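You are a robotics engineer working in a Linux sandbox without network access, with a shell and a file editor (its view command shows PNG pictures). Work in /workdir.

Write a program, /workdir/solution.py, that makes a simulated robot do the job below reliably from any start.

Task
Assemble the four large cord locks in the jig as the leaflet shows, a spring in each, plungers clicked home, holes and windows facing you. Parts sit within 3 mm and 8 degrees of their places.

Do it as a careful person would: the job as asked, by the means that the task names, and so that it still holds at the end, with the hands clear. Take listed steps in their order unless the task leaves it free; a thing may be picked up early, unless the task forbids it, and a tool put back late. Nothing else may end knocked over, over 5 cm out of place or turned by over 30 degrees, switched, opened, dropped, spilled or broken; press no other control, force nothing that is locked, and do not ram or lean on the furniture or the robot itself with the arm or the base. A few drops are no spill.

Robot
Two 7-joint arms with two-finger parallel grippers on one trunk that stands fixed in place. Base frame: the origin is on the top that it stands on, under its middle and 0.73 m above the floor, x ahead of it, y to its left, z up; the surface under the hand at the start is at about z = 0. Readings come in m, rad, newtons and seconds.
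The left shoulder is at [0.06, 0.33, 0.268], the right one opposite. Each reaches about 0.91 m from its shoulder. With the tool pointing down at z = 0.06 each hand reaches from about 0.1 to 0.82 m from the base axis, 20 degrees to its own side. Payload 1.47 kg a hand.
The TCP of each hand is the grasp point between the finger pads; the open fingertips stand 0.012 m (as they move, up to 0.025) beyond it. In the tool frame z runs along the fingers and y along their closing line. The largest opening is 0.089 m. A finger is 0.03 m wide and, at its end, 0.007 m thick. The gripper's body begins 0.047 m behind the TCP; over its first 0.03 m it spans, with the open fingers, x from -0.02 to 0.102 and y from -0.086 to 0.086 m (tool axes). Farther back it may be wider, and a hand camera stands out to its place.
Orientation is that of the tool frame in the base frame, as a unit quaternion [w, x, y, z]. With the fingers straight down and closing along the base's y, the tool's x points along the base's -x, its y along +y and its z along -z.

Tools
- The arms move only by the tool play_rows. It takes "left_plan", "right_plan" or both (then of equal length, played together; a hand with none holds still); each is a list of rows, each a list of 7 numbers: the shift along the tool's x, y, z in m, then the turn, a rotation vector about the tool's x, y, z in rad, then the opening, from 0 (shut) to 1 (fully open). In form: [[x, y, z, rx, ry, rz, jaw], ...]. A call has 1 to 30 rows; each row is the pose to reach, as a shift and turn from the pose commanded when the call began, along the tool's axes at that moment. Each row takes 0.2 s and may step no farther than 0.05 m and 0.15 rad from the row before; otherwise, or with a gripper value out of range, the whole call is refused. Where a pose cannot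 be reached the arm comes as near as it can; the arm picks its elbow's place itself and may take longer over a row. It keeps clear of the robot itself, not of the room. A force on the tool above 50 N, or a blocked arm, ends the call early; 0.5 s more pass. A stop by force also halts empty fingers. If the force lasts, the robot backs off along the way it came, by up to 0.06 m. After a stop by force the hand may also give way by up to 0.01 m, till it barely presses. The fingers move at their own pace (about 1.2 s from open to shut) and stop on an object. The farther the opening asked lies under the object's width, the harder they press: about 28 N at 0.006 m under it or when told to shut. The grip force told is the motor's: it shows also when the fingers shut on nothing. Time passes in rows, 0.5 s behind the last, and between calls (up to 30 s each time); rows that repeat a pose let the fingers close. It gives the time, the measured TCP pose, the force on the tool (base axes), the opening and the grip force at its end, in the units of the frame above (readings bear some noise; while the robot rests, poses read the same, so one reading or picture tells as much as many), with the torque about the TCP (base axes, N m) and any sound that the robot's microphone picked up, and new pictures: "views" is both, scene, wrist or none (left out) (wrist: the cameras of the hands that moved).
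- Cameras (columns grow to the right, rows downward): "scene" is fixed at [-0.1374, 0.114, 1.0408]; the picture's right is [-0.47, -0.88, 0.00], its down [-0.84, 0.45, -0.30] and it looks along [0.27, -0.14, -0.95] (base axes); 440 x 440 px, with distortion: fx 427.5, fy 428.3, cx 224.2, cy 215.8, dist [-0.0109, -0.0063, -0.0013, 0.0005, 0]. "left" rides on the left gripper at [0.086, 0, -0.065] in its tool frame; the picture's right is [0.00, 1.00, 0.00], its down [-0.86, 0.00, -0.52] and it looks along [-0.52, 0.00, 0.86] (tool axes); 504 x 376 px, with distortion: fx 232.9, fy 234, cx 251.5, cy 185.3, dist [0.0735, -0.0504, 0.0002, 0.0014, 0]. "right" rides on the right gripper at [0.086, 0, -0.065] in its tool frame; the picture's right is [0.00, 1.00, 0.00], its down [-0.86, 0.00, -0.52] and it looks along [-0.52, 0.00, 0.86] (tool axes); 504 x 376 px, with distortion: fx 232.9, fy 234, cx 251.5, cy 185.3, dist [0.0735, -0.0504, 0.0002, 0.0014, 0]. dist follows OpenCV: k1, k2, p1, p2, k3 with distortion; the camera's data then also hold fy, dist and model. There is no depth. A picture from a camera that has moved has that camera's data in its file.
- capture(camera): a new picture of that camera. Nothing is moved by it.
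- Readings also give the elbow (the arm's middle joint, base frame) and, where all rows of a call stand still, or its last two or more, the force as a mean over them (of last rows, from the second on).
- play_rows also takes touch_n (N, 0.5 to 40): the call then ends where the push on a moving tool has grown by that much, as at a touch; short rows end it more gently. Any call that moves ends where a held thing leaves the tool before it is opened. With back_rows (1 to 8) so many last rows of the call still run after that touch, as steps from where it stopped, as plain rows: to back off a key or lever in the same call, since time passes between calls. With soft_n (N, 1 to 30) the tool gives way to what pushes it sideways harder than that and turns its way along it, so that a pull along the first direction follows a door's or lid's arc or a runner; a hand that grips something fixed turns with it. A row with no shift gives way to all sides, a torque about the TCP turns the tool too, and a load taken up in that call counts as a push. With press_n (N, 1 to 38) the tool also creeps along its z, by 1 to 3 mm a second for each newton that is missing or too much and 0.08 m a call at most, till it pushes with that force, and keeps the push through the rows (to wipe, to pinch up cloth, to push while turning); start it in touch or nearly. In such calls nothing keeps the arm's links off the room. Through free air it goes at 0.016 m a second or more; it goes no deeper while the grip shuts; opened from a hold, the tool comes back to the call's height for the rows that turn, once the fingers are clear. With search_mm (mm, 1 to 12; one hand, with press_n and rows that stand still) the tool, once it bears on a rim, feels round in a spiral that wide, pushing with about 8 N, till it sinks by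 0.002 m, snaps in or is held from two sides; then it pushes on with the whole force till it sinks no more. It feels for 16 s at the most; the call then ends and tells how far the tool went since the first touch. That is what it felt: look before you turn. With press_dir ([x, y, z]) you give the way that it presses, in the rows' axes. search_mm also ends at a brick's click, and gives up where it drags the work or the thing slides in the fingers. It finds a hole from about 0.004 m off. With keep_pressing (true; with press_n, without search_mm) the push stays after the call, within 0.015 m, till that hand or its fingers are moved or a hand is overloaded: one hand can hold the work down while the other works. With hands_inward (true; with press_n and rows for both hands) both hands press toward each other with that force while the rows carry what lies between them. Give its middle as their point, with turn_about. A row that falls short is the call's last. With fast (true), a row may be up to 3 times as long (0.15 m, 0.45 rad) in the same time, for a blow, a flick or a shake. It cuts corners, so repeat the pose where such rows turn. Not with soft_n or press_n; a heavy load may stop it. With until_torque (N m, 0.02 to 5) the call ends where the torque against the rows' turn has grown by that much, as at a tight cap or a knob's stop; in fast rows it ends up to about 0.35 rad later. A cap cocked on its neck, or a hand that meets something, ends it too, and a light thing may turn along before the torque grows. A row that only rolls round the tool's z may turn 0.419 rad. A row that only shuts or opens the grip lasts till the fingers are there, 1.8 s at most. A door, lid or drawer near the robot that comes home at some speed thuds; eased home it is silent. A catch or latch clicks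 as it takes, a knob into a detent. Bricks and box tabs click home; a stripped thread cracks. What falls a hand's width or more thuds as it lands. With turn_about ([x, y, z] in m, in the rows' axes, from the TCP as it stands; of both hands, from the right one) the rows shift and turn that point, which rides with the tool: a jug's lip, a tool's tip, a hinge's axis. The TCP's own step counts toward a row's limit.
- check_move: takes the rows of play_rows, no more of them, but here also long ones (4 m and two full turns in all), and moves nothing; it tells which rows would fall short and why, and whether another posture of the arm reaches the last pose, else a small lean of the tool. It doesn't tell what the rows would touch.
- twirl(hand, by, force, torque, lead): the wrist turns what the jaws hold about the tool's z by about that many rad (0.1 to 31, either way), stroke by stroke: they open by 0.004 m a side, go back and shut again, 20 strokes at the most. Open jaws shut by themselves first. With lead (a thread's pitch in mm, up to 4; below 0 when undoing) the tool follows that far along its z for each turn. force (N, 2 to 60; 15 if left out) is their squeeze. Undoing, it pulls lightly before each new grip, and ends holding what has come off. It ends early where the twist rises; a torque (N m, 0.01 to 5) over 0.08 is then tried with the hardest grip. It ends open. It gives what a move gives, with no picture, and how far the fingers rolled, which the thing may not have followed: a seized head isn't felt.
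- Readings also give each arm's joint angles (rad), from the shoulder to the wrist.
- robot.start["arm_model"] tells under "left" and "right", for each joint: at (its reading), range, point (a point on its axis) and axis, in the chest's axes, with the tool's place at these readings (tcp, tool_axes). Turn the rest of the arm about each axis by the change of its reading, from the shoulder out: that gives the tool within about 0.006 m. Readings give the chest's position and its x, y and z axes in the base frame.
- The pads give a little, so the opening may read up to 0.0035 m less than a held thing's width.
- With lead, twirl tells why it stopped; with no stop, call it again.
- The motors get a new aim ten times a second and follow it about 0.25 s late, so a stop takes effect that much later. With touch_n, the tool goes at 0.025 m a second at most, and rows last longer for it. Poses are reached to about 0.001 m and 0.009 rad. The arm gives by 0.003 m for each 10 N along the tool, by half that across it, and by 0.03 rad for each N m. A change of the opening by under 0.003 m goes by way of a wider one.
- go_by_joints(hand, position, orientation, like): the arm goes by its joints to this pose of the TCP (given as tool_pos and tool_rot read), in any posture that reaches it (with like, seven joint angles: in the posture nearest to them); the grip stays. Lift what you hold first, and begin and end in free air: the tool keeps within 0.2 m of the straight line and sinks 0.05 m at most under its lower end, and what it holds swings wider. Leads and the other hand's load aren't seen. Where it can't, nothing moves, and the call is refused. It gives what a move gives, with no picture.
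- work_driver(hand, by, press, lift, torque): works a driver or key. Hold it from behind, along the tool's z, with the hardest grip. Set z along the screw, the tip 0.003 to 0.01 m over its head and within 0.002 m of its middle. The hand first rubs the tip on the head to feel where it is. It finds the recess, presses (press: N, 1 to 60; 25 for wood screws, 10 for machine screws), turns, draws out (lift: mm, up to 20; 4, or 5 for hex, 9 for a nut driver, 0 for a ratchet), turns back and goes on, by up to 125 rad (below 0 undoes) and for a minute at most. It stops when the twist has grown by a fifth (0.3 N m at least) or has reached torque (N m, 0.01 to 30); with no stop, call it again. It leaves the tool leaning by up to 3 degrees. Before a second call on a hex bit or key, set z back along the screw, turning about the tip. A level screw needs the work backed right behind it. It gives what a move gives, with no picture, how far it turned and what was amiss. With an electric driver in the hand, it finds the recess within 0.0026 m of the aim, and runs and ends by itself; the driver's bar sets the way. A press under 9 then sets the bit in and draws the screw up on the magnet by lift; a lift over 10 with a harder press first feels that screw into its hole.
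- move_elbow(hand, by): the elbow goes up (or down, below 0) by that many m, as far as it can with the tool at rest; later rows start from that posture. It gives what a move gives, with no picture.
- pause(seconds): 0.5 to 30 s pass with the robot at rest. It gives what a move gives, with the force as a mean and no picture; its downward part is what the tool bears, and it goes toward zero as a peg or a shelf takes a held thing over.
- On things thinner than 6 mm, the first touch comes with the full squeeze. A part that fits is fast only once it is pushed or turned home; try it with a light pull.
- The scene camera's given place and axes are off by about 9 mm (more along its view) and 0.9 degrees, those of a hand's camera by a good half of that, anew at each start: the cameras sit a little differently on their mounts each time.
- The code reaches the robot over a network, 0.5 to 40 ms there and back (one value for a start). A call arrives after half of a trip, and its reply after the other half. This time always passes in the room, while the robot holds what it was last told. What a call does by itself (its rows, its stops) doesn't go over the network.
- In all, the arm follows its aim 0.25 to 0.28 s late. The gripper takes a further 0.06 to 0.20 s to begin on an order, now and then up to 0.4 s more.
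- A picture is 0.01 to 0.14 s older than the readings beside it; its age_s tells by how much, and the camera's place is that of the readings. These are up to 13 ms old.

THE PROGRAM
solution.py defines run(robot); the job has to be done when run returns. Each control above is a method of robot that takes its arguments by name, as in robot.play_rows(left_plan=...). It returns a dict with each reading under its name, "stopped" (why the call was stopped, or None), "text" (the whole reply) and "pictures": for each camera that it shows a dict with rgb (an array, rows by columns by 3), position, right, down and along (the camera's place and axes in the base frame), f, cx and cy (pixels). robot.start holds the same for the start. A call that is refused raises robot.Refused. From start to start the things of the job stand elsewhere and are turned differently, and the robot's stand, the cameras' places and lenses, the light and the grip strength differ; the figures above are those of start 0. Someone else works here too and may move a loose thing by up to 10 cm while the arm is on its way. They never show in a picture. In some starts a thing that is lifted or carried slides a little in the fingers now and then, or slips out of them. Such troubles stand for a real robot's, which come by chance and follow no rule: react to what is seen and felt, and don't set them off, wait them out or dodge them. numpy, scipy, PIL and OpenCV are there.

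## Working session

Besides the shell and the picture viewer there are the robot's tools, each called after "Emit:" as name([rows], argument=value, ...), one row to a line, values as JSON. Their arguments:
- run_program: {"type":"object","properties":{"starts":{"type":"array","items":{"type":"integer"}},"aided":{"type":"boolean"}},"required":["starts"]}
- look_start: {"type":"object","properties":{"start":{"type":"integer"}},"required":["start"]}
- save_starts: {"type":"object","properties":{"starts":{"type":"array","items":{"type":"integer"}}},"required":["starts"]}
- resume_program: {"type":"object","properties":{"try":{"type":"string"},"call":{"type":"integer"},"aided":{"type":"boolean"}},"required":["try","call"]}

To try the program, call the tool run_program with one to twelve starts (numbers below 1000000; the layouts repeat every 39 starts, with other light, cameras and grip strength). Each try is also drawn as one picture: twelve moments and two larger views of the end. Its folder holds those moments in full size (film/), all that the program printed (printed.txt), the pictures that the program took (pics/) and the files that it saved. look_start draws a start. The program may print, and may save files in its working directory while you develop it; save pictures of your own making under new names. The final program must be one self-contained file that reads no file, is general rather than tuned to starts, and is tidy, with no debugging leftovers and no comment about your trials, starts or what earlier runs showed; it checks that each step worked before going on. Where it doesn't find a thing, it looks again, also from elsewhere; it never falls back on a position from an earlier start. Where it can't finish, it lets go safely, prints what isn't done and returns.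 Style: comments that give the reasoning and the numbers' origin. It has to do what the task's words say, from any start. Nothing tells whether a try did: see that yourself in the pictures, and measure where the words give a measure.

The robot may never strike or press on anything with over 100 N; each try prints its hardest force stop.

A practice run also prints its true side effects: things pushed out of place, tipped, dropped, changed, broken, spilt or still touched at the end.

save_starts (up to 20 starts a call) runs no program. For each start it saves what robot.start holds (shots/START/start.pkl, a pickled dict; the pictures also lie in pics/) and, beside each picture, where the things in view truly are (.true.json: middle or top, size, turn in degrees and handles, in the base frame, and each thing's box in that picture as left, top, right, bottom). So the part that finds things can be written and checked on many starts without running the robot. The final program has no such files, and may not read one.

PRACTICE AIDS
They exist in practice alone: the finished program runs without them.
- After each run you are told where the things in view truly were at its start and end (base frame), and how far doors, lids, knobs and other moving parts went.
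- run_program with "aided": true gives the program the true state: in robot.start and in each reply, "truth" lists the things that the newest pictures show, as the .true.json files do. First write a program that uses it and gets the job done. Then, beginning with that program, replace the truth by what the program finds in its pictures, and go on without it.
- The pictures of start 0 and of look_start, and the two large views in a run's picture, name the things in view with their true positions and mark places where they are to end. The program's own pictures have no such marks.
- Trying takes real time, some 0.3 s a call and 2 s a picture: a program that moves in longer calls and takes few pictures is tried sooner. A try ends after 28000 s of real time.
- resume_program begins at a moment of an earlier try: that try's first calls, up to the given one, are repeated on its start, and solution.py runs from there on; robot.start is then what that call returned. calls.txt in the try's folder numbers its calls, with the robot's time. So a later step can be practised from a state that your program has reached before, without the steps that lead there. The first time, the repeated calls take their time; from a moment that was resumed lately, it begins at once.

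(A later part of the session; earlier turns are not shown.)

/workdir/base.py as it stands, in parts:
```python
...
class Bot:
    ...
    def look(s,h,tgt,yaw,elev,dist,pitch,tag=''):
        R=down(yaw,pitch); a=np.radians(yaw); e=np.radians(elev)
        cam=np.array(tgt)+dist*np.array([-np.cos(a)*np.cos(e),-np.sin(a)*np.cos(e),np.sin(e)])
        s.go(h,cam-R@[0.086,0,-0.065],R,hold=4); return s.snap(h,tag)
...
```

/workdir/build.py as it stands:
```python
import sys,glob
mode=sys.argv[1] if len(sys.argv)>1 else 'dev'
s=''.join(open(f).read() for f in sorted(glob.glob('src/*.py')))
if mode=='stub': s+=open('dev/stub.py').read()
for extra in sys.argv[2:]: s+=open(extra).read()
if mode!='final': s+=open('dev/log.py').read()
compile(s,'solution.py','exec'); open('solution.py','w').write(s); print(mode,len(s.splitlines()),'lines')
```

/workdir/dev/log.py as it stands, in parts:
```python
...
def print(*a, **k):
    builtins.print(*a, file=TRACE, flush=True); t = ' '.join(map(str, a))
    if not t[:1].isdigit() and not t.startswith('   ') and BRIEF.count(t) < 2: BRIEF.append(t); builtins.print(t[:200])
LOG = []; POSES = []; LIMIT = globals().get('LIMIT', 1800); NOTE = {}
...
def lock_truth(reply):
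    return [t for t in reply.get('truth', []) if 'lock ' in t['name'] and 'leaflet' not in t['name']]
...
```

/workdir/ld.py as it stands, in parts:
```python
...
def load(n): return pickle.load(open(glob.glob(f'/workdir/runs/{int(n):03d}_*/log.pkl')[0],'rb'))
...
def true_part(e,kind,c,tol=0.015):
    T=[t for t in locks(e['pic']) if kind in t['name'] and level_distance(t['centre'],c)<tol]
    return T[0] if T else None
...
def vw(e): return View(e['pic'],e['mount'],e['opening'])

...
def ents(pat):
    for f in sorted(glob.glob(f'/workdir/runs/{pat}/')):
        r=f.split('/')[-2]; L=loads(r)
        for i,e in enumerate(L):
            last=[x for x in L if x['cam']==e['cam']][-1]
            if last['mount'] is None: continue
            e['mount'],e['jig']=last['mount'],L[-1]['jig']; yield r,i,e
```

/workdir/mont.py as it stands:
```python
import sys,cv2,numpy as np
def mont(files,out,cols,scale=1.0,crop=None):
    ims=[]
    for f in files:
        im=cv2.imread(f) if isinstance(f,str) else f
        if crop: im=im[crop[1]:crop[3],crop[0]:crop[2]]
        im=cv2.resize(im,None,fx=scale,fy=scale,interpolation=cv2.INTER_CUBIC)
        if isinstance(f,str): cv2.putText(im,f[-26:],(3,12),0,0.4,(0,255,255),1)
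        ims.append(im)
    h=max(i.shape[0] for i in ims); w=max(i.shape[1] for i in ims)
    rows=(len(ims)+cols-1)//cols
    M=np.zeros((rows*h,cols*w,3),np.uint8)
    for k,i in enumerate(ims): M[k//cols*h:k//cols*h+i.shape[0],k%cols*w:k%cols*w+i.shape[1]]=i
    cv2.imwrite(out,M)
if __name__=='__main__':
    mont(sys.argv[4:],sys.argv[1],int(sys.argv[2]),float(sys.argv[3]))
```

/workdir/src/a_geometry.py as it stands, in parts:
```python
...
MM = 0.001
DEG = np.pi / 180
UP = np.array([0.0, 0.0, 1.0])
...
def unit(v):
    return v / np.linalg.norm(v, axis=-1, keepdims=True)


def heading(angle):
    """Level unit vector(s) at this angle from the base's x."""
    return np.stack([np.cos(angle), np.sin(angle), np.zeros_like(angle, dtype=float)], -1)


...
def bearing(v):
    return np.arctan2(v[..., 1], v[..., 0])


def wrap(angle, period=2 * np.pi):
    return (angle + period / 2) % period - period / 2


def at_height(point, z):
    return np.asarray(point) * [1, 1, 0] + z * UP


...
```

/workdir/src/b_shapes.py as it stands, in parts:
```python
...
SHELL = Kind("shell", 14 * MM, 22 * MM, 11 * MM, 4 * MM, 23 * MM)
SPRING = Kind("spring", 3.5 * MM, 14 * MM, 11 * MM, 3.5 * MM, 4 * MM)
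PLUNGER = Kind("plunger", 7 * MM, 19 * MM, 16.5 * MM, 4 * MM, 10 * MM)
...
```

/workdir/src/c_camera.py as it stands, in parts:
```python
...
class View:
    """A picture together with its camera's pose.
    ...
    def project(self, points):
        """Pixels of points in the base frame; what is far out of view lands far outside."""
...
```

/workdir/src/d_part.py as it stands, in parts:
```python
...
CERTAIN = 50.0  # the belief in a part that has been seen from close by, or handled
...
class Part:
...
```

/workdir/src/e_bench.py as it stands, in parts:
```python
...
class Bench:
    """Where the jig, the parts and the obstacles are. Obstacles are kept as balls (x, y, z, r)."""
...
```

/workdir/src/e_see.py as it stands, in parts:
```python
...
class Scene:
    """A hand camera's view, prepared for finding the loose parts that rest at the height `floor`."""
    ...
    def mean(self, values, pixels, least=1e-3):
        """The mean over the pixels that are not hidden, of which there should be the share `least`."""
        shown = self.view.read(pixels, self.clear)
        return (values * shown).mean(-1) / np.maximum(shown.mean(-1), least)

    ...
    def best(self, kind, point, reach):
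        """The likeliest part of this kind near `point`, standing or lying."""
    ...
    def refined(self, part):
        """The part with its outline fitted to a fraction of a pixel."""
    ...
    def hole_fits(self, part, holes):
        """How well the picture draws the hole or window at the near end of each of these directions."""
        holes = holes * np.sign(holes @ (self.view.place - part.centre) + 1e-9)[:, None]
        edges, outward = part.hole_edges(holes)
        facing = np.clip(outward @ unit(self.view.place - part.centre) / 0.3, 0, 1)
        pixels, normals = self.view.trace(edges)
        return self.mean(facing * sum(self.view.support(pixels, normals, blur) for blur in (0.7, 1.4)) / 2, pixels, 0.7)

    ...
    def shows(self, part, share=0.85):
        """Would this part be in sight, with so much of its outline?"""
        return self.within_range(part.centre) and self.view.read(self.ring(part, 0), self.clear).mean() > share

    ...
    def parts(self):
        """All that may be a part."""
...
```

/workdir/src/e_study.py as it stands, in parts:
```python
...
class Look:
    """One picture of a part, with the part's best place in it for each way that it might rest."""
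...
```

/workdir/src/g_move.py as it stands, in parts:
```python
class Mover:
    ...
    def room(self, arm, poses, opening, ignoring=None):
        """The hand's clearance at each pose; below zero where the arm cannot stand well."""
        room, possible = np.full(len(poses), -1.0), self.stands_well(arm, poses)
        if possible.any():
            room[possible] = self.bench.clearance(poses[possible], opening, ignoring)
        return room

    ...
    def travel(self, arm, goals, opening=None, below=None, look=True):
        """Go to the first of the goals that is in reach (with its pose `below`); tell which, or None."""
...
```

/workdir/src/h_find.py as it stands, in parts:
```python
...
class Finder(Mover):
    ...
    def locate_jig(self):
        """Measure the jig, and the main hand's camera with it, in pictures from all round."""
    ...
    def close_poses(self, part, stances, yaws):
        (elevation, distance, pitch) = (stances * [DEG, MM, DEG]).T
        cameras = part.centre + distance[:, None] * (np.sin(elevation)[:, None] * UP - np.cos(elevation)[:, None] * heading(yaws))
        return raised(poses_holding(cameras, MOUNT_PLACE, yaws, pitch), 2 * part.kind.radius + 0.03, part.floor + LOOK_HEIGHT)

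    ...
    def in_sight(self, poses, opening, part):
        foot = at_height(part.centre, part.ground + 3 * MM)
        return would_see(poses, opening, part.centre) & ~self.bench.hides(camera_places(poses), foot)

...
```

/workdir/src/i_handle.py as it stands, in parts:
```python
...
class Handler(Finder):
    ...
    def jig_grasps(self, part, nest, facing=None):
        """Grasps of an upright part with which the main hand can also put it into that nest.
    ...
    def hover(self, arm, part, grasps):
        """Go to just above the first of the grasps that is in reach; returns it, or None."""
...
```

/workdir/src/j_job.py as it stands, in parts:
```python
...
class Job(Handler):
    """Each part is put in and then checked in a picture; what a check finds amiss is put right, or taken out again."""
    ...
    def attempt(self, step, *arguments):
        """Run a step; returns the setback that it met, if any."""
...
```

View /workdir/v/a.png

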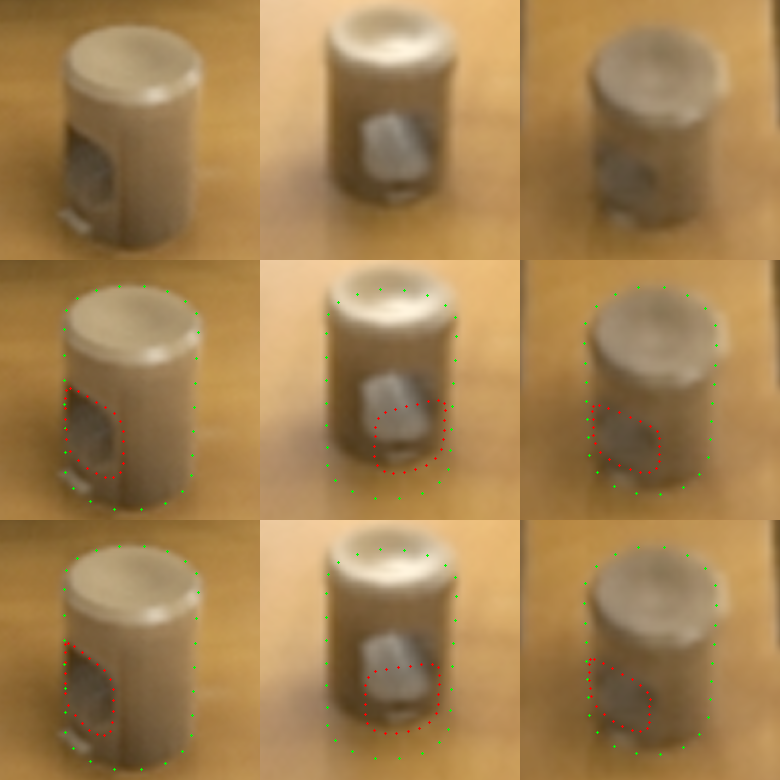

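```bash
cd /workdir && cat > dev/x_collect.py <<'E'

def _do(self):
    self.locate_jig(); arm = self.main; rng = np.random.default_rng()
    things = {}
    for t in [t for e in LOG for t in lock_truth(e['pic'])] + lock_truth(self.robot.start): things[tuple(t['centre'][:2])] = t
    self.bench.parts = []
    for t in things.values():
        kind = next(k for k in (SHELL, SPRING, PLUNGER) if k.name in t['name'])
        self.bench.parts.append(Part(kind, at_height(np.array(t['centre']), kind.height / 2), hole=heading((t['yaw'] + 90) * DEG), belief=CERTAIN))
    def go(part, stances, yaw):
        poses = self.close_poses(part, self.STANCES[stances], np.full(len(stances), yaw))
        good = (self.room(arm, poses, 0.044) > 6 * MM) & self.in_sight(poses, 0.044, part)
        self.travel(arm, poses[good][:1], 0.044)
    for part in [p for p in self.bench.parts if p.kind is PLUNGER]:
        rels = np.array([-58, -42, -26, 0, 26, 42, 58]); yaws = bearing(part.hole) + (np.r_[rels, rels + 180] + rng.uniform(-7, 7, 14)) * DEG
        az = bearing(part.centre - arm.base)
        for yaw in sorted(yaws, key=lambda y: (y - az) % (2 * np.pi)):
            self.attempt(go, part, [0, 1, 4, 3] if rng.random() < 0.8 else [1, 4, 3], yaw)
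        self.attempt(lambda: self.hover(arm, part, self.jig_grasps(part, self.bench.nests[1])))
Job.do = _do
LIMIT = 2400
E
python build.py dev dev/x_collect.py
```

```text
dev 2153 lines
```

Emit:
run_program(starts=[70,71,72,73,74,75,76,77,78,79,80,81], aided=true)

```text
start 70: the program ran to its end; ended at 247 s after 102 calls; force stops 0; side effects: none; picture: runs/026_start70/film.png
truly, at the start (base frame, m): large lock shell middle [0.317, 0.26, 0.011], turned -156.0 degrees; large lock shell middle [0.346, -0.087, 0.011], turned 171.0 degrees; large lock shell middle [0.2, 0.009, 0.011], turned 170.0 degrees; large lock shell middle [0.378, 0.197, 0.011], turned 60.0 degrees; large lock plunger middle [0.397, -0.076, 0.01], turned -48.0 degrees; large lock plunger middle [0.103, -0.017, 0.01], turned -151.0 degrees; large lock plunger middle [0.151, -0.087, 0.01], turned -82.0 degrees; large lock plunger middle [0.368, -0.134, 0.01], turned -100.0 degrees; cord lock leaflet middle [0.554, 0.07, 0.133], turned -90.0 degrees; stock carton middle [0.585, 0.353, 0.147], turned -85.0 degrees; stock carton middle [0.585, 0.347, 0.105], turned -89.0 degrees; stock carton middle [0.585, 0.353, 0.063], turned -93.0 degrees; stock carton middle [0.585, 0.347, 0.021], turned -88.0 degrees; spring block middle [0.36, 0.07, 0.006], turned -90.0 degrees; cord spool middle [0.575, -0.2, 0.038], turned -160.0 degrees; cord spool middle [0.615, -0.28, 0.038], turned -104.0 degrees
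truly, at the end (base frame, m): large lock shell middle [0.317, 0.26, 0.011], turned -156.0 degrees; large lock shell middle [0.346, -0.087, 0.011], turned 171.0 degrees; large lock shell middle [0.2, 0.009, 0.011], turned 170.0 degrees; large lock shell middle [0.378, 0.197, 0.011], turned 60.0 degrees; lock spring middle [0.214, -0.236, 0.007], turned -133.0 degrees; large lock plunger middle [0.397, -0.076, 0.01], turned -48.0 degrees; large lock plunger middle [0.103, -0.017, 0.01], turned -151.0 degrees; large lock plunger middle [0.151, -0.087, 0.01], turned -82.0 degrees; large lock plunger middle [0.368, -0.134, 0.01], turned -100.0 degrees; yellow buckle body middle [0.294, -0.32, 0.006], turned -104.0 degrees; spring block middle [0.36, 0.07, 0.006], turned -90.0 degrees; cord spool middle [0.575, -0.2, 0.038], turned -160.0 degrees; green buckle body middle [0.213, -0.317, 0.006], turned -95.0 degrees; blue buckle body middle [0.376, -0.393, 0.006], turned -84.0 degrees; black buckle body middle [0.294, -0.392, 0.007], turned -82.0 degrees; cord lock leaflet middle [0.554, 0.07, 0.133], turned -90.0 degrees

start 71: the program ran to its end; ended at 327 s after 135 calls; force stops 0; side effects: none; picture: runs/026_start71/film.png
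truly, at the start (base frame, m): large lock shell middle [0.258, 0.368, 0.011], turned 21.0 degrees; lock spring middle [0.262, 0.304, 0.007], turned -161.0 degrees; large lock shell middle [0.412, 0.178, 0.011], turned 39.0 degrees; lock spring middle [0.362, 0.444, 0.007], turned -17.0 degrees; large lock shell middle [0.429, 0.591, 0.011], turned 4.0 degrees; lock spring middle [0.383, 0.551, 0.007], turned -165.0 degrees; large lock shell middle [0.469, 0.517, 0.011], turned -46.0 degrees; lock spring middle [0.381, 0.507, 0.007], turned 131.0 degrees; large lock plunger middle [0.42, 0.116, 0.01], turned 33.0 degrees; large lock plunger middle [0.301, 0.171, 0.01], turned -71.0 degrees; large lock plunger middle [0.359, 0.202, 0.01], turned 92.0 degrees; large lock plunger middle [0.373, 0.243, 0.01], turned -22.0 degrees; cord spool middle [0.625, 0.1, 0.038], turned -160.0 degrees; yellow buckle body middle [0.344, -0.02, 0.006], turned -104.0 degrees; cord spool middle [0.605, -0.055, 0.038], turned -52.0 degrees; blue buckle body middle [0.426, -0.093, 0.006], turned -84.0 degrees
truly, at the end (base frame, m): large lock shell middle [0.258, 0.368, 0.011], turned 21.0 degrees; lock spring middle [0.262, 0.304, 0.007], turned -161.0 degrees; large lock shell middle [0.412, 0.178, 0.011], turned 39.0 degrees; lock spring middle [0.362, 0.444, 0.007], turned -17.0 degrees; large lock shell middle [0.429, 0.591, 0.011], turned 4.0 degrees; lock spring middle [0.383, 0.551, 0.007], turned -165.0 degrees; large lock shell middle [0.469, 0.517, 0.011], turned -46.0 degrees; lock spring middle [0.381, 0.507, 0.007], turned 131.0 degrees; large lock plunger middle [0.42, 0.116, 0.01], turned 33.0 degrees; large lock plunger middle [0.301, 0.171, 0.01], turned -71.0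 degrees; large lock plunger middle [0.359, 0.202, 0.01], turned 92.0 degrees; large lock plunger middle [0.373, 0.243, 0.01], turned -22.0 degrees; spring block middle [0.41, 0.37, 0.006], turned -90.0 degrees; cord lock leaflet middle [0.604, 0.37, 0.133], turned -90.0 degrees; yellow buckle body middle [0.344, -0.02, 0.006], turned -104.0 degrees; green buckle body middle [0.263, -0.017, 0.006], turned -95.0 degrees

start 72: the program ran to its end; ended at 239 s after 99 calls; force stops 0; side effects: none; picture: runs/026_start72/film.png
truly, at the start (base frame, m): large lock shell middle [0.473, 0.417, 0.011], turned -77.0 degrees; lock spring middle [0.13, 0.437, 0.007], turned 37.0 degrees; large lock shell middle [0.242, 0.458, 0.011], turned -158.0 degrees; lock spring middle [0.359, 0.512, 0.007], turned -156.0 degrees; large lock shell middle [0.404, 0.554, 0.011], turned -89.0 degrees; lock spring middle [0.406, 0.279, 0.007], turned -18.0 degrees; large lock shell middle [0.269, 0.553, 0.011], turned 162.0 degrees; lock spring middle [0.259, 0.27, 0.007], turned 121.0 degrees; large lock plunger middle [0.355, 0.291, 0.01], turned 17.0 degrees; large lock plunger middle [0.254, 0.33, 0.01], turned -53.0 degrees; large lock plunger middle [0.219, 0.306, 0.01], turned 90.0 degrees; large lock plunger middle [0.397, 0.231, 0.01], turned -135.0 degrees; spring block middle [0.41, 0.37, 0.006], turned -90.0 degrees; cord lock leaflet middle [0.604, 0.37, 0.133], turned -90.0 degrees; stock carton middle [0.635, 0.653, 0.147], turned -85.0 degrees; stock carton middle [0.635, 0.647, 0.105], turned -89.0 degrees
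truly, at the end (base frame, m): large lock shell middle [0.473, 0.417, 0.011], turned -77.0 degrees; lock spring middle [0.13, 0.437, 0.007], turned 37.0 degrees; large lock shell middle [0.242, 0.458, 0.011], turned -158.0 degrees; lock spring middle [0.359, 0.512, 0.007], turned -156.0 degrees; large lock shell middle [0.404, 0.554, 0.011], turned -89.0 degrees; lock spring middle [0.406, 0.279, 0.007], turned -18.0 degrees; large lock shell middle [0.269, 0.553, 0.011], turned 162.0 degrees; lock spring middle [0.259, 0.27, 0.007], turned 121.0 degrees; large lock plunger middle [0.355, 0.291, 0.01], turned 17.0 degrees; large lock plunger middle [0.254, 0.33, 0.01], turned -53.0 degrees; large lock plunger middle [0.128, 0.277, 0.01], turned 94.0 degrees; large lock plunger middle [0.397, 0.231, 0.01], turned -135.0 degrees; spring block middle [0.41, 0.37, 0.006], turned -90.0 degrees; cord lock leaflet middle [0.604, 0.37, 0.133], turned -90.0 degrees; yellow buckle body middle [0.344, -0.02, 0.006], turned -104.0 degrees; cord spool middle [0.625, 0.1, 0.038], turned -160.0 degrees

start 73: the program ran to its end; ended at 171 s after 72 calls; force stops 0; side effects: none; picture: runs/026_start73/film.png
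truly, at the start (base frame, m): large lock shell middle [0.206, 0.2, 0.011], turned 85.0 degrees; lock spring middle [0.304, 0.282, 0.007], turned -13.0 degrees; large lock shell middle [0.413, 0.063, 0.011], turned -13.0 degrees; lock spring middle [0.167, -0.034, 0.007], turned -147.0 degrees; large lock shell middle [0.377, 0.225, 0.011], turned 44.0 degrees; large lock shell middle [0.433, 0.313, 0.011], turned -9.0 degrees; lock spring middle [0.318, -0.053, 0.007], turned -139.0 degrees; large lock plunger middle [0.221, 0.064, 0.01], turned -6.0 degrees; large lock plunger middle [0.344, -0.216, 0.01], turned 23.0 degrees; large lock plunger middle [0.435, -0.077, 0.01], turned 67.0 degrees; cord lock leaflet middle [0.562, 0.066, 0.133], turned -90.0 degrees; stock carton middle [0.585, 0.353, 0.147], turned -85.0 degrees; stock carton middle [0.585, 0.347, 0.105], turned -89.0 degrees; stock carton middle [0.585, 0.353, 0.063], turned -93.0 degrees; cord spool middle [0.575, -0.2, 0.038], turned -160.0 degrees; stock carton middle [0.585, 0.347, 0.021], turned -88.0 degrees
truly, at the end (base frame, m): large lock shell middle [0.206, 0.2, 0.011], turned 85.0 degrees; lock spring middle [0.304, 0.282, 0.007], turned -13.0 degrees; large lock shell middle [0.413, 0.063, 0.011], turned -13.0 degrees; lock spring middle [0.167, -0.034, 0.007], turned -147.0 degrees; large lock shell middle [0.377, 0.225, 0.011], turned 44.0 degrees; large lock shell middle [0.433, 0.313, 0.011], turned -9.0 degrees; lock spring middle [0.318, -0.053, 0.007], turned -139.0 degrees; large lock plunger middle [0.154, 0.113, 0.01], turned -5.0 degrees; large lock plunger middle [0.344, -0.216, 0.01], turned 23.0 degrees; large lock plunger middle [0.091, -0.201, 0.01], turned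 35.0 degrees; large lock plunger middle [0.435, -0.077, 0.01], turned 67.0 degrees; green buckle body middle [0.213, -0.317, 0.006], turned -95.0 degrees; red buckle body middle [0.203, -0.392, 0.006], turned -80.0 degrees; yellow buckle body middle [0.294, -0.32, 0.006], turned -104.0 degrees; black buckle body middle [0.294, -0.392, 0.007], turned -82.0 degrees; blue buckle body middle [0.376, -0.393, 0.006], turned -84.0 degrees
Setback: the left arm was stopped on its way.

start 74: the program ran to its end; ended at 273 s after 115 calls; force stops 0; side effects: none; picture: runs/026_start74/film.png
truly, at the start (base frame, m): large lock shell middle [0.368, 0.523, 0.011], turned 101.0 degrees; lock spring middle [0.251, 0.13, 0.007], turned 74.0 degrees; large lock shell middle [0.118, 0.485, 0.011], turned 13.0 degrees; large lock shell middle [0.408, 0.318, 0.011], turned -50.0 degrees; large lock shell middle [0.395, 0.721, 0.011], turned 34.0 degrees; large lock plunger middle [0.364, 0.254, 0.01], turned 77.0 degrees; large lock plunger middle [0.249, 0.16, 0.01], turned 153.0 degrees; large lock plunger middle [0.21, 0.329, 0.01], turned -109.0 degrees; large lock plunger middle [0.308, 0.527, 0.01], turned 67.0 degrees; cord spool middle [0.555, -0.005, 0.038], turned -52.0 degrees; cord spool middle [0.575, 0.15, 0.038], turned -160.0 degrees; cord spool middle [0.615, 0.07, 0.038], turned -104.0 degrees; blue buckle body middle [0.376, -0.043, 0.006], turned -84.0 degrees; yellow buckle body middle [0.294, 0.03, 0.006], turned -104.0 degrees; black buckle body middle [0.294, -0.042, 0.007], turned -82.0 degrees; green buckle body middle [0.213, 0.033, 0.006], turned -95.0 degrees
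truly, at the end (base frame, m): large lock shell middle [0.368, 0.523, 0.011], turned 101.0 degrees; lock spring middle [0.251, 0.13, 0.007], turned 74.0 degrees; lock spring middle [0.252, 0.583, 0.007], turned 20.0 degrees; large lock shell middle [0.408, 0.318, 0.011], turned -50.0 degrees; large lock shell middle [0.395, 0.721, 0.011], turned 34.0 degrees; lock spring middle [0.211, 0.388, 0.007], turned -33.0 degrees; large lock plunger middle [0.31, 0.295, 0.01], turned 58.0 degrees; large lock plunger middle [0.249, 0.16, 0.01], turned 153.0 degrees; large lock plunger middle [0.21, 0.329, 0.01], turned -109.0 degrees; large lock plunger middle [0.308, 0.527, 0.01], turned 67.0 degrees; spring block middle [0.36, 0.42, 0.006], turned -90.0 degrees; cord lock leaflet middle [0.548, 0.421, 0.133], turned -90.0 degrees; stock carton middle [0.585, 0.697, 0.021], turned -88.0 degrees; stock carton middle [0.585, 0.703, 0.063], turned -93.0 degrees; stock carton middle [0.585, 0.697, 0.105], turned -89.0 degrees; stock carton middle [0.585, 0.703, 0.147], turned -85.0 degrees

start 75: the program ran to its end; ended at 225 s after 98 calls; force stops 0; side effects: none; picture: runs/026_start75/film.png
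truly, at the start (base frame, m): large lock shell middle [0.27, 0.217, 0.011], turned -15.0 degrees; lock spring middle [0.2, 0.18, 0.007], turned -161.0 degrees; large lock shell middle [0.419, -0.023, 0.011], turned 99.0 degrees; lock spring middle [0.18, 0.053, 0.007], turned -135.0 degrees; large lock shell middle [0.267, 0.285, 0.011], turned 82.0 degrees; lock spring middle [0.343, -0.024, 0.007], turned 127.0 degrees; large lock shell middle [0.425, 0.252, 0.011], turned 122.0 degrees; lock spring middle [0.266, 0.009, 0.007], turned -36.0 degrees; large lock plunger middle [0.353, 0.011, 0.01], turned -7.0 degrees; large lock plunger middle [0.141, -0.011, 0.01], turned 24.0 degrees; large lock plunger middle [0.17, -0.229, 0.01], turned 59.0 degrees; large lock plunger middle [0.365, 0.086, 0.01], turned 171.0 degrees; cord lock leaflet middle [0.588, 0.119, 0.133], turned -91.0 degrees; spring block middle [0.41, 0.12, 0.006], turned -90.0 degrees; cord spool middle [0.625, -0.15, 0.038], turned -160.0 degrees; stock carton middle [0.635, 0.403, 0.147], turned -85.0 degrees
truly, at the end (base frame, m): large lock shell middle [0.27, 0.217, 0.011], turned -15.0 degrees; large lock shell middle [0.419, -0.023, 0.011], turned 99.0 degrees; large lock shell middle [0.267, 0.285, 0.011], turned 82.0 degrees; lock spring middle [0.343, -0.024, 0.007], turned 127.0 degrees; large lock shell middle [0.425, 0.252, 0.011], turned 122.0 degrees; lock spring middle [0.266, 0.009, 0.007], turned -36.0 degrees; large lock plunger middle [0.353, 0.011, 0.01], turned -7.0 degrees; large lock plunger middle [0.141, -0.011, 0.01], turned 24.0 degrees; large lock plunger middle [0.17, -0.229, 0.01], turned 59.0 degrees; large lock plunger middle [0.365, 0.086, 0.01], turned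 171.0 degrees; spring block middle [0.41, 0.12, 0.006], turned -90.0 degrees; cord lock leaflet middle [0.588, 0.119, 0.133], turned -91.0 degrees; cord spool middle [0.625, -0.15, 0.038], turned -160.0 degrees; yellow buckle body middle [0.344, -0.27, 0.006], turned -104.0 degrees; green buckle body middle [0.263, -0.267, 0.006], turned -95.0 degrees; red buckle body middle [0.253, -0.342, 0.006], turned -80.0 degrees

start 76: the program ran to its end; ended at 263 s after 111 calls; force stops 0; side effects: none; picture: runs/026_start76/film.png
truly, at the start (base frame, m): large lock shell middle [0.316, 0.362, 0.011], turned -113.0 degrees; lock spring middle [0.228, 0.225, 0.007], turned -150.0 degrees; large lock shell middle [0.3, 0.241, 0.011], turned 140.0 degrees; lock spring middle [0.232, -0.003, 0.007], turned 22.0 degrees; large lock shell middle [0.119, 0.066, 0.011], turned 60.0 degrees; lock spring middle [0.3, 0.034, 0.007], turned -46.0 degrees; large lock shell middle [0.214, 0.151, 0.011], turned -82.0 degrees; large lock plunger middle [0.266, -0.266, 0.01], turned -93.0 degrees; large lock plunger middle [0.405, 0.045, 0.01], turned -164.0 degrees; large lock plunger middle [0.192, 0.11, 0.01], turned -56.0 degrees; stock carton middle [0.585, 0.353, 0.147], turned -85.0 degrees; stock carton middle [0.585, 0.347, 0.105], turned -89.0 degrees; stock carton middle [0.585, 0.353, 0.063], turned -93.0 degrees; stock carton middle [0.585, 0.347, 0.021], turned -88.0 degrees; cord lock leaflet middle [0.539, 0.065, 0.133], turned -90.0 degrees; spring block middle [0.36, 0.07, 0.006], turned -90.0 degrees
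truly, at the end (base frame, m): large lock shell middle [0.316, 0.362, 0.011], turned -113.0 degrees; lock spring middle [0.232, -0.003, 0.007], turned 22.0 degrees; large lock shell middle [0.119, 0.066, 0.011], turned 60.0 degrees; large lock shell middle [0.214, 0.151, 0.011], turned -82.0 degrees; lock spring middle [0.339, -0.14, 0.007], turned 142.0 degrees; large lock plunger middle [0.168, -0.079, 0.01], turned -173.0 degrees; green buckle body middle [0.213, -0.317, 0.006], turned -95.0 degrees; yellow buckle body middle [0.294, -0.32, 0.006], turned -104.0 degrees; red buckle body middle [0.203, -0.392, 0.006], turned -80.0 degrees; black buckle body middle [0.294, -0.392, 0.007], turned -82.0 degrees; buckle leaflet middle [0.554, -0.63, 0.133], turned -90.0 degrees; blue buckle body middle [0.376, -0.393, 0.006], turned -84.0 degrees; cord lock leaflet middle [0.539, 0.065, 0.133], turned -90.0 degrees; cord spool middle [0.575, -0.2, 0.038], turned -160.0 degrees; cord spool middle [0.555, -0.355, 0.038], turned -52.0 degrees

start 77: the program ran to its end; ended at 212 s after 86 calls; force stops 0; side effects: none; picture: runs/026_start77/film.png
truly, at the start (base frame, m): large lock shell middle [0.223, 0.032, 0.011], turned 171.0 degrees; large lock shell middle [0.383, 0.293, 0.011], turned 131.0 degrees; large lock shell middle [0.234, 0.155, 0.011], turned -109.0 degrees; lock spring middle [0.225, -0.054, 0.007], turned -116.0 degrees; large lock shell middle [0.349, 0.407, 0.011], turned 144.0 degrees; large lock plunger middle [0.326, -0.077, 0.01], turned 75.0 degrees; large lock plunger middle [0.121, 0.014, 0.01], turned -5.0 degrees; large lock plunger middle [0.128, 0.179, 0.01], turned -31.0 degrees; large lock plunger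 middle [0.125, 0.138, 0.01], turned 97.0 degrees; cord lock leaflet middle [0.604, 0.12, 0.133], turned -90.0 degrees; spring block middle [0.41, 0.12, 0.006], turned -90.0 degrees; stock carton middle [0.635, 0.403, 0.147], turned -85.0 degrees; stock carton middle [0.635, 0.397, 0.105], turned -89.0 degrees; cord spool middle [0.625, -0.15, 0.038], turned -160.0 degrees; stock carton middle [0.635, 0.403, 0.063], turned -93.0 degrees; yellow buckle body middle [0.344, -0.27, 0.006], turned -104.0 degrees
truly, at the end (base frame, m): large lock shell middle [0.223, 0.032, 0.011], turned 171.0 degrees; large lock shell middle [0.383, 0.293, 0.011], turned 131.0 degrees; large lock shell middle [0.234, 0.155, 0.011], turned -109.0 degrees; large lock shell middle [0.349, 0.407, 0.011], turned 144.0 degrees; large lock plunger middle [0.349, -0.137, 0.01], turned 72.0 degrees; large lock plunger middle [0.121, 0.014, 0.01], turned -5.0 degrees; large lock plunger middle [0.128, 0.179, 0.01], turned -31.0 degrees; large lock plunger middle [0.125, 0.138, 0.01], turned 97.0 degrees; spring block middle [0.41, 0.12, 0.006], turned -90.0 degrees; black buckle body middle [0.344, -0.342, 0.007], turned -82.0 degrees; buckle leaflet middle [0.604, -0.58, 0.133], turned -90.0 degrees; green buckle body middle [0.263, -0.267, 0.006], turned -95.0 degrees

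start 78: the program ran to its end; ended at 197 s after 83 calls; force stops 0; side effects: none; picture: runs/026_start78/film.png
truly, at the start (base frame, m): large lock shell middle [0.104, 0.074, 0.011], turned 163.0 degrees; large lock shell middle [0.387, 0.218, 0.011], turned 64.0 degrees; large lock shell middle [0.123, 0.195, 0.011], turned 102.0 degrees; large lock shell middle [0.215, 0.179, 0.011], turned -106.0 degrees; large lock plunger middle [0.351, -0.046, 0.01], turned 6.0 degrees; large lock plunger middle [0.128, -0.235, 0.01], turned -15.0 degrees; large lock plunger middle [0.222, 0.06, 0.01], turned -4.0 degrees; large lock plunger middle [0.467, -0.182, 0.01], turned 71.0 degrees; cord lock leaflet middle [0.55, 0.067, 0.133], turned -88.0 degrees; stock carton middle [0.585, 0.353, 0.147], turned -85.0 degrees; stock carton middle [0.585, 0.347, 0.105], turned -89.0 degrees; stock carton middle [0.585, 0.353, 0.063], turned -93.0 degrees; spring block middle [0.36, 0.07, 0.006], turned -90.0 degrees; stock carton middle [0.585, 0.347, 0.021], turned -88.0 degrees; cord spool middle [0.575, -0.2, 0.038], turned -160.0 degrees; cord spool middle [0.615, -0.28, 0.038], turned -104.0 degrees
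truly, at the end (base frame, m): large lock shell middle [0.104, 0.074, 0.011], turned 163.0 degrees; large lock shell middle [0.387, 0.218, 0.011], turned 64.0 degrees; large lock shell middle [0.123, 0.195, 0.011], turned 102.0 degrees; large lock shell middle [0.215, 0.179, 0.011], turned -106.0 degrees; large lock plunger middle [0.351, -0.046, 0.01], turned 6.0 degrees; large lock plunger middle [0.128, -0.235, 0.01], turned -15.0 degrees; large lock plunger middle [0.222, 0.06, 0.01], turned -4.0 degrees; large lock plunger middle [0.467, -0.182, 0.01], turned 71.0 degrees; cord spool middle [0.575, -0.2, 0.038], turned -160.0 degrees; cord spool middle [0.615, -0.28, 0.038], turned -104.0 degrees; cord spool middle [0.555, -0.355, 0.038], turned -52.0 degrees; yellow buckle body middle [0.294, -0.32, 0.006], turned -104.0 degrees; blue buckle body middle [0.376, -0.393, 0.006], turned -84.0 degrees; black buckle body middle [0.294, -0.392, 0.007], turned -82.0 degrees; cord lock leaflet middle [0.55, 0.067, 0.133], turned -88.0 degrees; green buckle body middle [0.213, -0.317, 0.006], turned -95.0 degrees
Setback: the left arm was stopped on its way.

start 79: the program ran to its end; ended at 263 s after 106 calls; force stops 0; side effects: none; picture: runs/026_start79/film.png
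truly, at the start (base frame, m): large lock shell middle [0.4, 0.385, 0.011], turned -37.0 degrees; lock spring middle [0.374, 0.257, 0.007], turned 146.0 degrees; large lock shell middle [0.138, 0.266, 0.011], turned 134.0 degrees; lock spring middle [0.27, 0.054, 0.007], turned 63.0 degrees; large lock shell middle [0.227, 0.271, 0.011], turned 9.0 degrees; lock spring middle [0.269, 0.14, 0.007], turned -62.0 degrees; large lock shell middle [0.216, 0.368, 0.011], turned -91.0 degrees; large lock plunger middle [0.229, -0.071, 0.01], turned 175.0 degrees; large lock plunger middle [0.252, 0.197, 0.01], turned -63.0 degrees; large lock plunger middle [0.471, 0.115, 0.01], turned 41.0 degrees; large lock plunger middle [0.366, -0.182, 0.01], turned -4.0 degrees; cord lock leaflet middle [0.598, 0.123, 0.133], turned -90.0 degrees; spring block middle [0.41, 0.12, 0.006], turned -90.0 degrees; cord spool middle [0.625, -0.15, 0.038], turned -160.0 degrees; stock carton middle [0.635, 0.403, 0.147], turned -85.0 degrees; stock carton middle [0.635, 0.397, 0.105], turned -89.0 degrees
truly, at the end (base frame, m): large lock shell middle [0.138, 0.266, 0.011], turned 134.0 degrees; large lock shell middle [0.227, 0.271, 0.011], turned 9.0 degrees; large lock shell middle [0.216, 0.368, 0.011], turned -91.0 degrees; lock spring middle [0.473, -0.059, 0.007], turned 7.0 degrees; large lock plunger middle [0.229, -0.071, 0.01], turned 175.0 degrees; large lock plunger middle [0.252, 0.197, 0.01], turned -63.0 degrees; large lock plunger middle [0.366, -0.182, 0.01], turned -4.0 degrees; yellow buckle body middle [0.344, -0.27, 0.006], turned -104.0 degrees; green buckle body middle [0.263, -0.267, 0.006], turned -95.0 degrees; black buckle body middle [0.344, -0.342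, 0.007], turned -82.0 degrees; blue buckle body middle [0.426, -0.343, 0.006], turned -84.0 degrees; red buckle body middle [0.253, -0.342, 0.006], turned -80.0 degrees; cord spool middle [0.625, -0.15, 0.038], turned -160.0 degrees; cord spool middle [0.605, -0.305, 0.038], turned -52.0 degrees; spring block middle [0.41, 0.12, 0.006], turned -90.0 degrees; cord lock leaflet middle [0.598, 0.123, 0.133], turned -90.0 degrees

start 80: the program ran to its end; ended at 305 s after 124 calls; force stops 0; side effects: none; picture: runs/026_start80/film.png
truly, at the start (base frame, m): large lock shell middle [0.293, 0.426, 0.011], turned -126.0 degrees; lock spring middle [0.381, 0.028, 0.007], turned -29.0 degrees; large lock shell middle [0.269, 0.079, 0.011], turned -98.0 degrees; large lock shell middle [0.159, 0.199, 0.011], turned -155.0 degrees; lock spring middle [0.259, -0.035, 0.007], turned -127.0 degrees; large lock plunger middle [0.443, -0.03, 0.01], turned -43.0 degrees; large lock plunger middle [0.275, -0.004, 0.01], turned -163.0 degrees; large lock plunger middle [0.355, 0.16, 0.01], turned 65.0 degrees; large lock plunger middle [0.226, 0.003, 0.01], turned 58.0 degrees; stock carton middle [0.635, 0.403, 0.147], turned -85.0 degrees; stock carton middle [0.635, 0.397, 0.105], turned -89.0 degrees; spring block middle [0.41, 0.12, 0.006], turned -90.0 degrees; cord lock leaflet middle [0.604, 0.12, 0.133], turned -90.0 degrees; stock carton middle [0.635, 0.403, 0.063], turned -93.0 degrees; stock carton middle [0.635, 0.397, 0.021], turned -88.0 degrees; cord spool middle [0.625, -0.15, 0.038], turned -160.0 degrees
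truly, at the end (base frame, m): large lock shell middle [0.293, 0.426, 0.011], turned -126.0 degrees; lock spring middle [0.381, 0.028, 0.007], turned -29.0 degrees; large lock shell middle [0.175, 0.318, 0.011], turned 93.0 degrees; lock spring middle [0.275, 0.033, 0.007], turned -46.0 degrees; large lock shell middle [0.269, 0.079, 0.011], turned -98.0 degrees; large lock shell middle [0.159, 0.199, 0.011], turned -155.0 degrees; lock spring middle [0.259, -0.035, 0.007], turned -127.0 degrees; large lock plunger middle [0.443, -0.03, 0.01], turned -43.0 degrees; large lock plunger middle [0.275, -0.004, 0.01], turned -163.0 degrees; large lock plunger middle [0.355, 0.16, 0.01], turned 65.0 degrees; large lock plunger middle [0.226, 0.003, 0.01], turned 58.0 degrees; spring block middle [0.41, 0.12, 0.006], turned -90.0 degrees; green buckle body middle [0.263, -0.267, 0.006], turned -95.0 degrees; yellow buckle body middle [0.344, -0.27, 0.006], turned -104.0 degrees; red buckle body middle [0.253, -0.342, 0.006], turned -80.0 degrees; black buckle body middle [0.344, -0.342, 0.007], turned -82.0 degrees

start 81: the program ran to its end; ended at 310 s after 128 calls; force stops 0; side effects: none; picture: runs/026_start81/film.png
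truly, at the start (base frame, m): large lock shell middle [0.451, 0.58, 0.011], turned -152.0 degrees; lock spring middle [0.235, 0.413, 0.007], turned -124.0 degrees; large lock shell middle [0.376, 0.73, 0.011], turned -111.0 degrees; lock spring middle [0.244, 0.194, 0.007], turned -56.0 degrees; large lock shell middle [0.454, 0.644, 0.011], turned 76.0 degrees; lock spring middle [0.283, 0.472, 0.007], turned -145.0 degrees; large lock shell middle [0.232, 0.504, 0.011], turned -166.0 degrees; large lock plunger middle [0.353, 0.381, 0.01], turned -77.0 degrees; large lock plunger middle [0.399, 0.062, 0.01], turned -77.0 degrees; large lock plunger middle [0.328, 0.172, 0.01], turned -136.0 degrees; large lock plunger middle [0.343, 0.249, 0.01], turned 85.0 degrees; cord spool middle [0.605, -0.005, 0.038], turned -52.0 degrees; blue buckle body middle [0.426, -0.043, 0.006], turned -84.0 degrees; yellow buckle body middle [0.344, 0.03, 0.006], turned -104.0 degrees; black buckle body middle [0.344, -0.042, 0.007], turned -82.0 degrees; cord spool middle [0.625, 0.15, 0.038], turned -160.0 degrees
truly, at the end (base frame, m): large lock shell middle [0.451, 0.58, 0.011], turned -152.0 degrees; lock spring middle [0.235, 0.413, 0.007], turned -124.0 degrees; large lock shell middle [0.376, 0.73, 0.011], turned -111.0 degrees; lock spring middle [0.244, 0.194, 0.007], turned -56.0 degrees; large lock shell middle [0.454, 0.644, 0.011], turned 76.0 degrees; lock spring middle [0.283, 0.472, 0.007], turned -145.0 degrees; large lock shell middle [0.232, 0.504, 0.011], turned -166.0 degrees; large lock plunger middle [0.353, 0.381, 0.01], turned -77.0 degrees; large lock plunger middle [0.399, 0.062, 0.01], turned -77.0 degrees; large lock plunger middle [0.328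, 0.172, 0.01], turned -136.0 degrees; large lock plunger middle [0.274, 0.26, 0.01], turned 85.0 degrees; spring block middle [0.41, 0.42, 0.006], turned -90.0 degrees; yellow buckle body middle [0.344, 0.03, 0.006], turned -104.0 degrees; green buckle body middle [0.263, 0.033, 0.006], turned -95.0 degrees; black buckle body middle [0.344, -0.042, 0.007], turned -82.0 degrees; cord spool middle [0.625, 0.15, 0.038], turned -160.0 degrees
```

```bash
cd /workdir
cat > k6.py <<'E'
from ld import *
def one(run):
    out=[]; rng=np.random.default_rng(1)
    for r,i,e in ents(run):
        t=e['tag']
        if not(e['part'] and e['part']['kind']=='plunger' and not e['held'] and (t.endswith(('go_close','hover')) and 'fetch' in t or r>'026')): continue
        tr=true_part(e,'plunger',e['part']['centre'],0.006)
        if not tr or tr['tilt']>3 or tr['centre'][2]>0.012: continue
        v=vw(e); sc=Scene(v,Bench(*e['jig'])); c=at_height(np.array(tr['centre']),0.0095)
        if not sc.shows(Part(PLUNGER,c)): continue
        seen=sc.best(PLUNGER,c+np.r_[rng.normal(0,1.5e-3,2),0],9.6*MM); look=Look(sc,seen,1.0); ref=sc.refined(look.options[0])
        p=v.project(c).round().astype(int); x0,y0=np.clip(p-55,0,[v.width-110,v.height-110]); pic={k:x for k,x in e['pic'].items() if k!='truth'}
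        pic['rgb']=np.array(pic['rgb'])[y0:y0+110,x0:x0+110].copy(); pic['cx']-=x0; pic['cy']-=y0
        out.append(dict(run=r,i=i,id=(r,tuple(tr['centre']),tr['yaw']),hover=t.endswith('hover'),pic=pic,mount=e['mount'],opening=e['opening'],jig=e['jig'],c=c,yaw=(tr['yaw']+90)*DEG,
            seen=seen.centre,seen_up=seen.upright,belief=seen.belief,tone=seen.tone,opt=look.options[0].centre,ref=ref.centre,way=int(np.argmax(look.fits))))
    return out
if __name__=='__main__':
    import multiprocessing as mp
    cv2.setNumThreads(1)
    runs=[f.split('/')[-2] for f in sorted(glob.glob('runs/0[12]*/')) if f.split('/')[-2]>'017' and '018_start48' not in f and glob.glob(f+'log*.pkl')]
    with mp.Pool(2) as p: D=[x for o in p.map(one,runs,chunksize=1) for x in o]
    pickle.dump(D,open('pl.pkl','wb')); print(len(D),len({d['id'] for d in D}))
E
time python k6.py
```

```text
553 88
real	1m42.967s
user	3m16.532s
sys	0m4.327s
```

```bash
cd /workdir && cat > k7.py <<'E'
from ld import *
D=pickle.load(open('pl.pkl','rb'))
class S(Scene):
    def __init__(s,d):
        s.view=View(d['pic'],d['mount'],d['opening']); s.floor=0.0; s.clear=np.ones((110,110),'f4'); s.bench=None
def prep(d):
    sc=S(d); v=sc.view; sight=unit((d['c']-v.place)*[1,1,0]); d['dir']=bearing(sight); d['rel']=wrap(d['yaw']-d['dir'],np.pi)/DEG; d['dist']=np.linalg.norm(d['c']-v.place)*1000
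    d['frame']=np.array([sight,np.cross(UP,sight)]); return sc
def crest(yaws,total):
    best=np.argmax(total); off=wrap(yaws-yaws[best],np.pi); c=np.maximum(total-0.8*total[best],1e-9)*(np.abs(off)<12*DEG); return yaws[best]+c@off/c.sum()
YAWS=np.arange(180)*DEG
if __name__=='__main__':
    R=[]
    for d in D:
        sc=prep(d); s=sc.hole_fits(Part(PLUNGER,d['ref']),heading(YAWS)); err=wrap(crest(YAWS,np.maximum(s,0))-d['yaw'],np.pi)/DEG
        R.append([d['rel'],d['dist'],d['hover'],d['tone']>0,err,s.max(),*(d['frame']@(d['seen']-d['c'])*1000),*(d['frame']@(d['opt']-d['c'])*1000),*(d['frame']@(d['ref']-d['c'])*1000),d['way']!=0,not d['seen_up']])
    R=np.array(R)
    for k,n in enumerate(['seen along','seen across','opt along','opt across','ref along','ref across']):
        x=R[:,6+k]; print(n,np.percentile(x,[1,5,25,50,75,95,99]).round(1))
    print('not upright',R[:,12].mean(),R[:,13].mean())
    for hov in (0,1):
      for be in (0,1):
        for lo,hi in ((0,15),(15,33),(33,50),(50,70)):
            m=(np.abs(R[:,0])>=lo)&(np.abs(R[:,0])<hi)&(R[:,2]==hov)&(R[:,3]==be)
            if m.sum()>3: e=R[m,4]*np.sign(R[m,0]); print('hover'*hov,'beige' if be else 'black',lo,hi,m.sum(),'median',np.median(e).round(1),'abs pct',np.percentile(np.abs(e),[50,75,90,97]).round(1),'score',np.median(R[m,5]).round(2))
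E
python k7.py
```

```text
seen along [-1.8 -1.1  0.2  1.   1.7  2.9  3.5]
seen across [-1.6 -1.3 -0.6 -0.   0.6  1.4  1.7]
opt along [-1.6 -1.   0.2  1.   1.6  2.9  3.4]
opt across [-1.6 -1.3 -0.6 -0.   0.6  1.3  1.7]
ref along [-1.7 -1.1  0.3  1.1  1.8  2.9  3.4]
ref across [-1.6 -1.3 -0.6 -0.   0.6  1.3  1.6]
not upright 0.014466546112115732 0.0054249547920434
 black 0 15 30 median -0.4 abs pct [ 1.7  6.4  8.4 10.6] score 0.61
 black 15 33 49 median 0.3 abs pct [ 1.6  3.6  6.8 38.9] score 0.6
 black 33 50 86 median -1.8 abs pct [ 2.   4.8 12.4 56.6] score 0.51
 black 50 70 60 median -1.1 abs pct [10.2 35.1 40.5 44.6] score 0.34
 beige 0 15 38 median -0.2 abs pct [ 1.8  3.5  5.8 18.8] score 0.6
 beige 15 33 68 median -0.1 abs pct [ 1.5  3.   4.9 43.5] score 0.6
 beige 33 50 89 median -2.6 abs pct [2.6 4.1 6.6 8.8] score 0.55
 beige 50 70 66 median -2.3 abs pct [ 3.9 29.9 71.6 80.1] score 0.33
hover black 0 15 22 median -0.7 abs pct [ 0.8  1.3  3.1 10.6] score 0.62
hover black 15 33 5 median -0.7 abs pct [ 4.7  6.5 22.2 29.6] score 0.63
hover beige 0 15 22 median 0.9 abs pct [ 4.   6.9 13.6 19.6] score 0.57
hover beige 15 33 9 median -1.0 abs pct [2.  3.8 5.3 6.4] score 0.53
```

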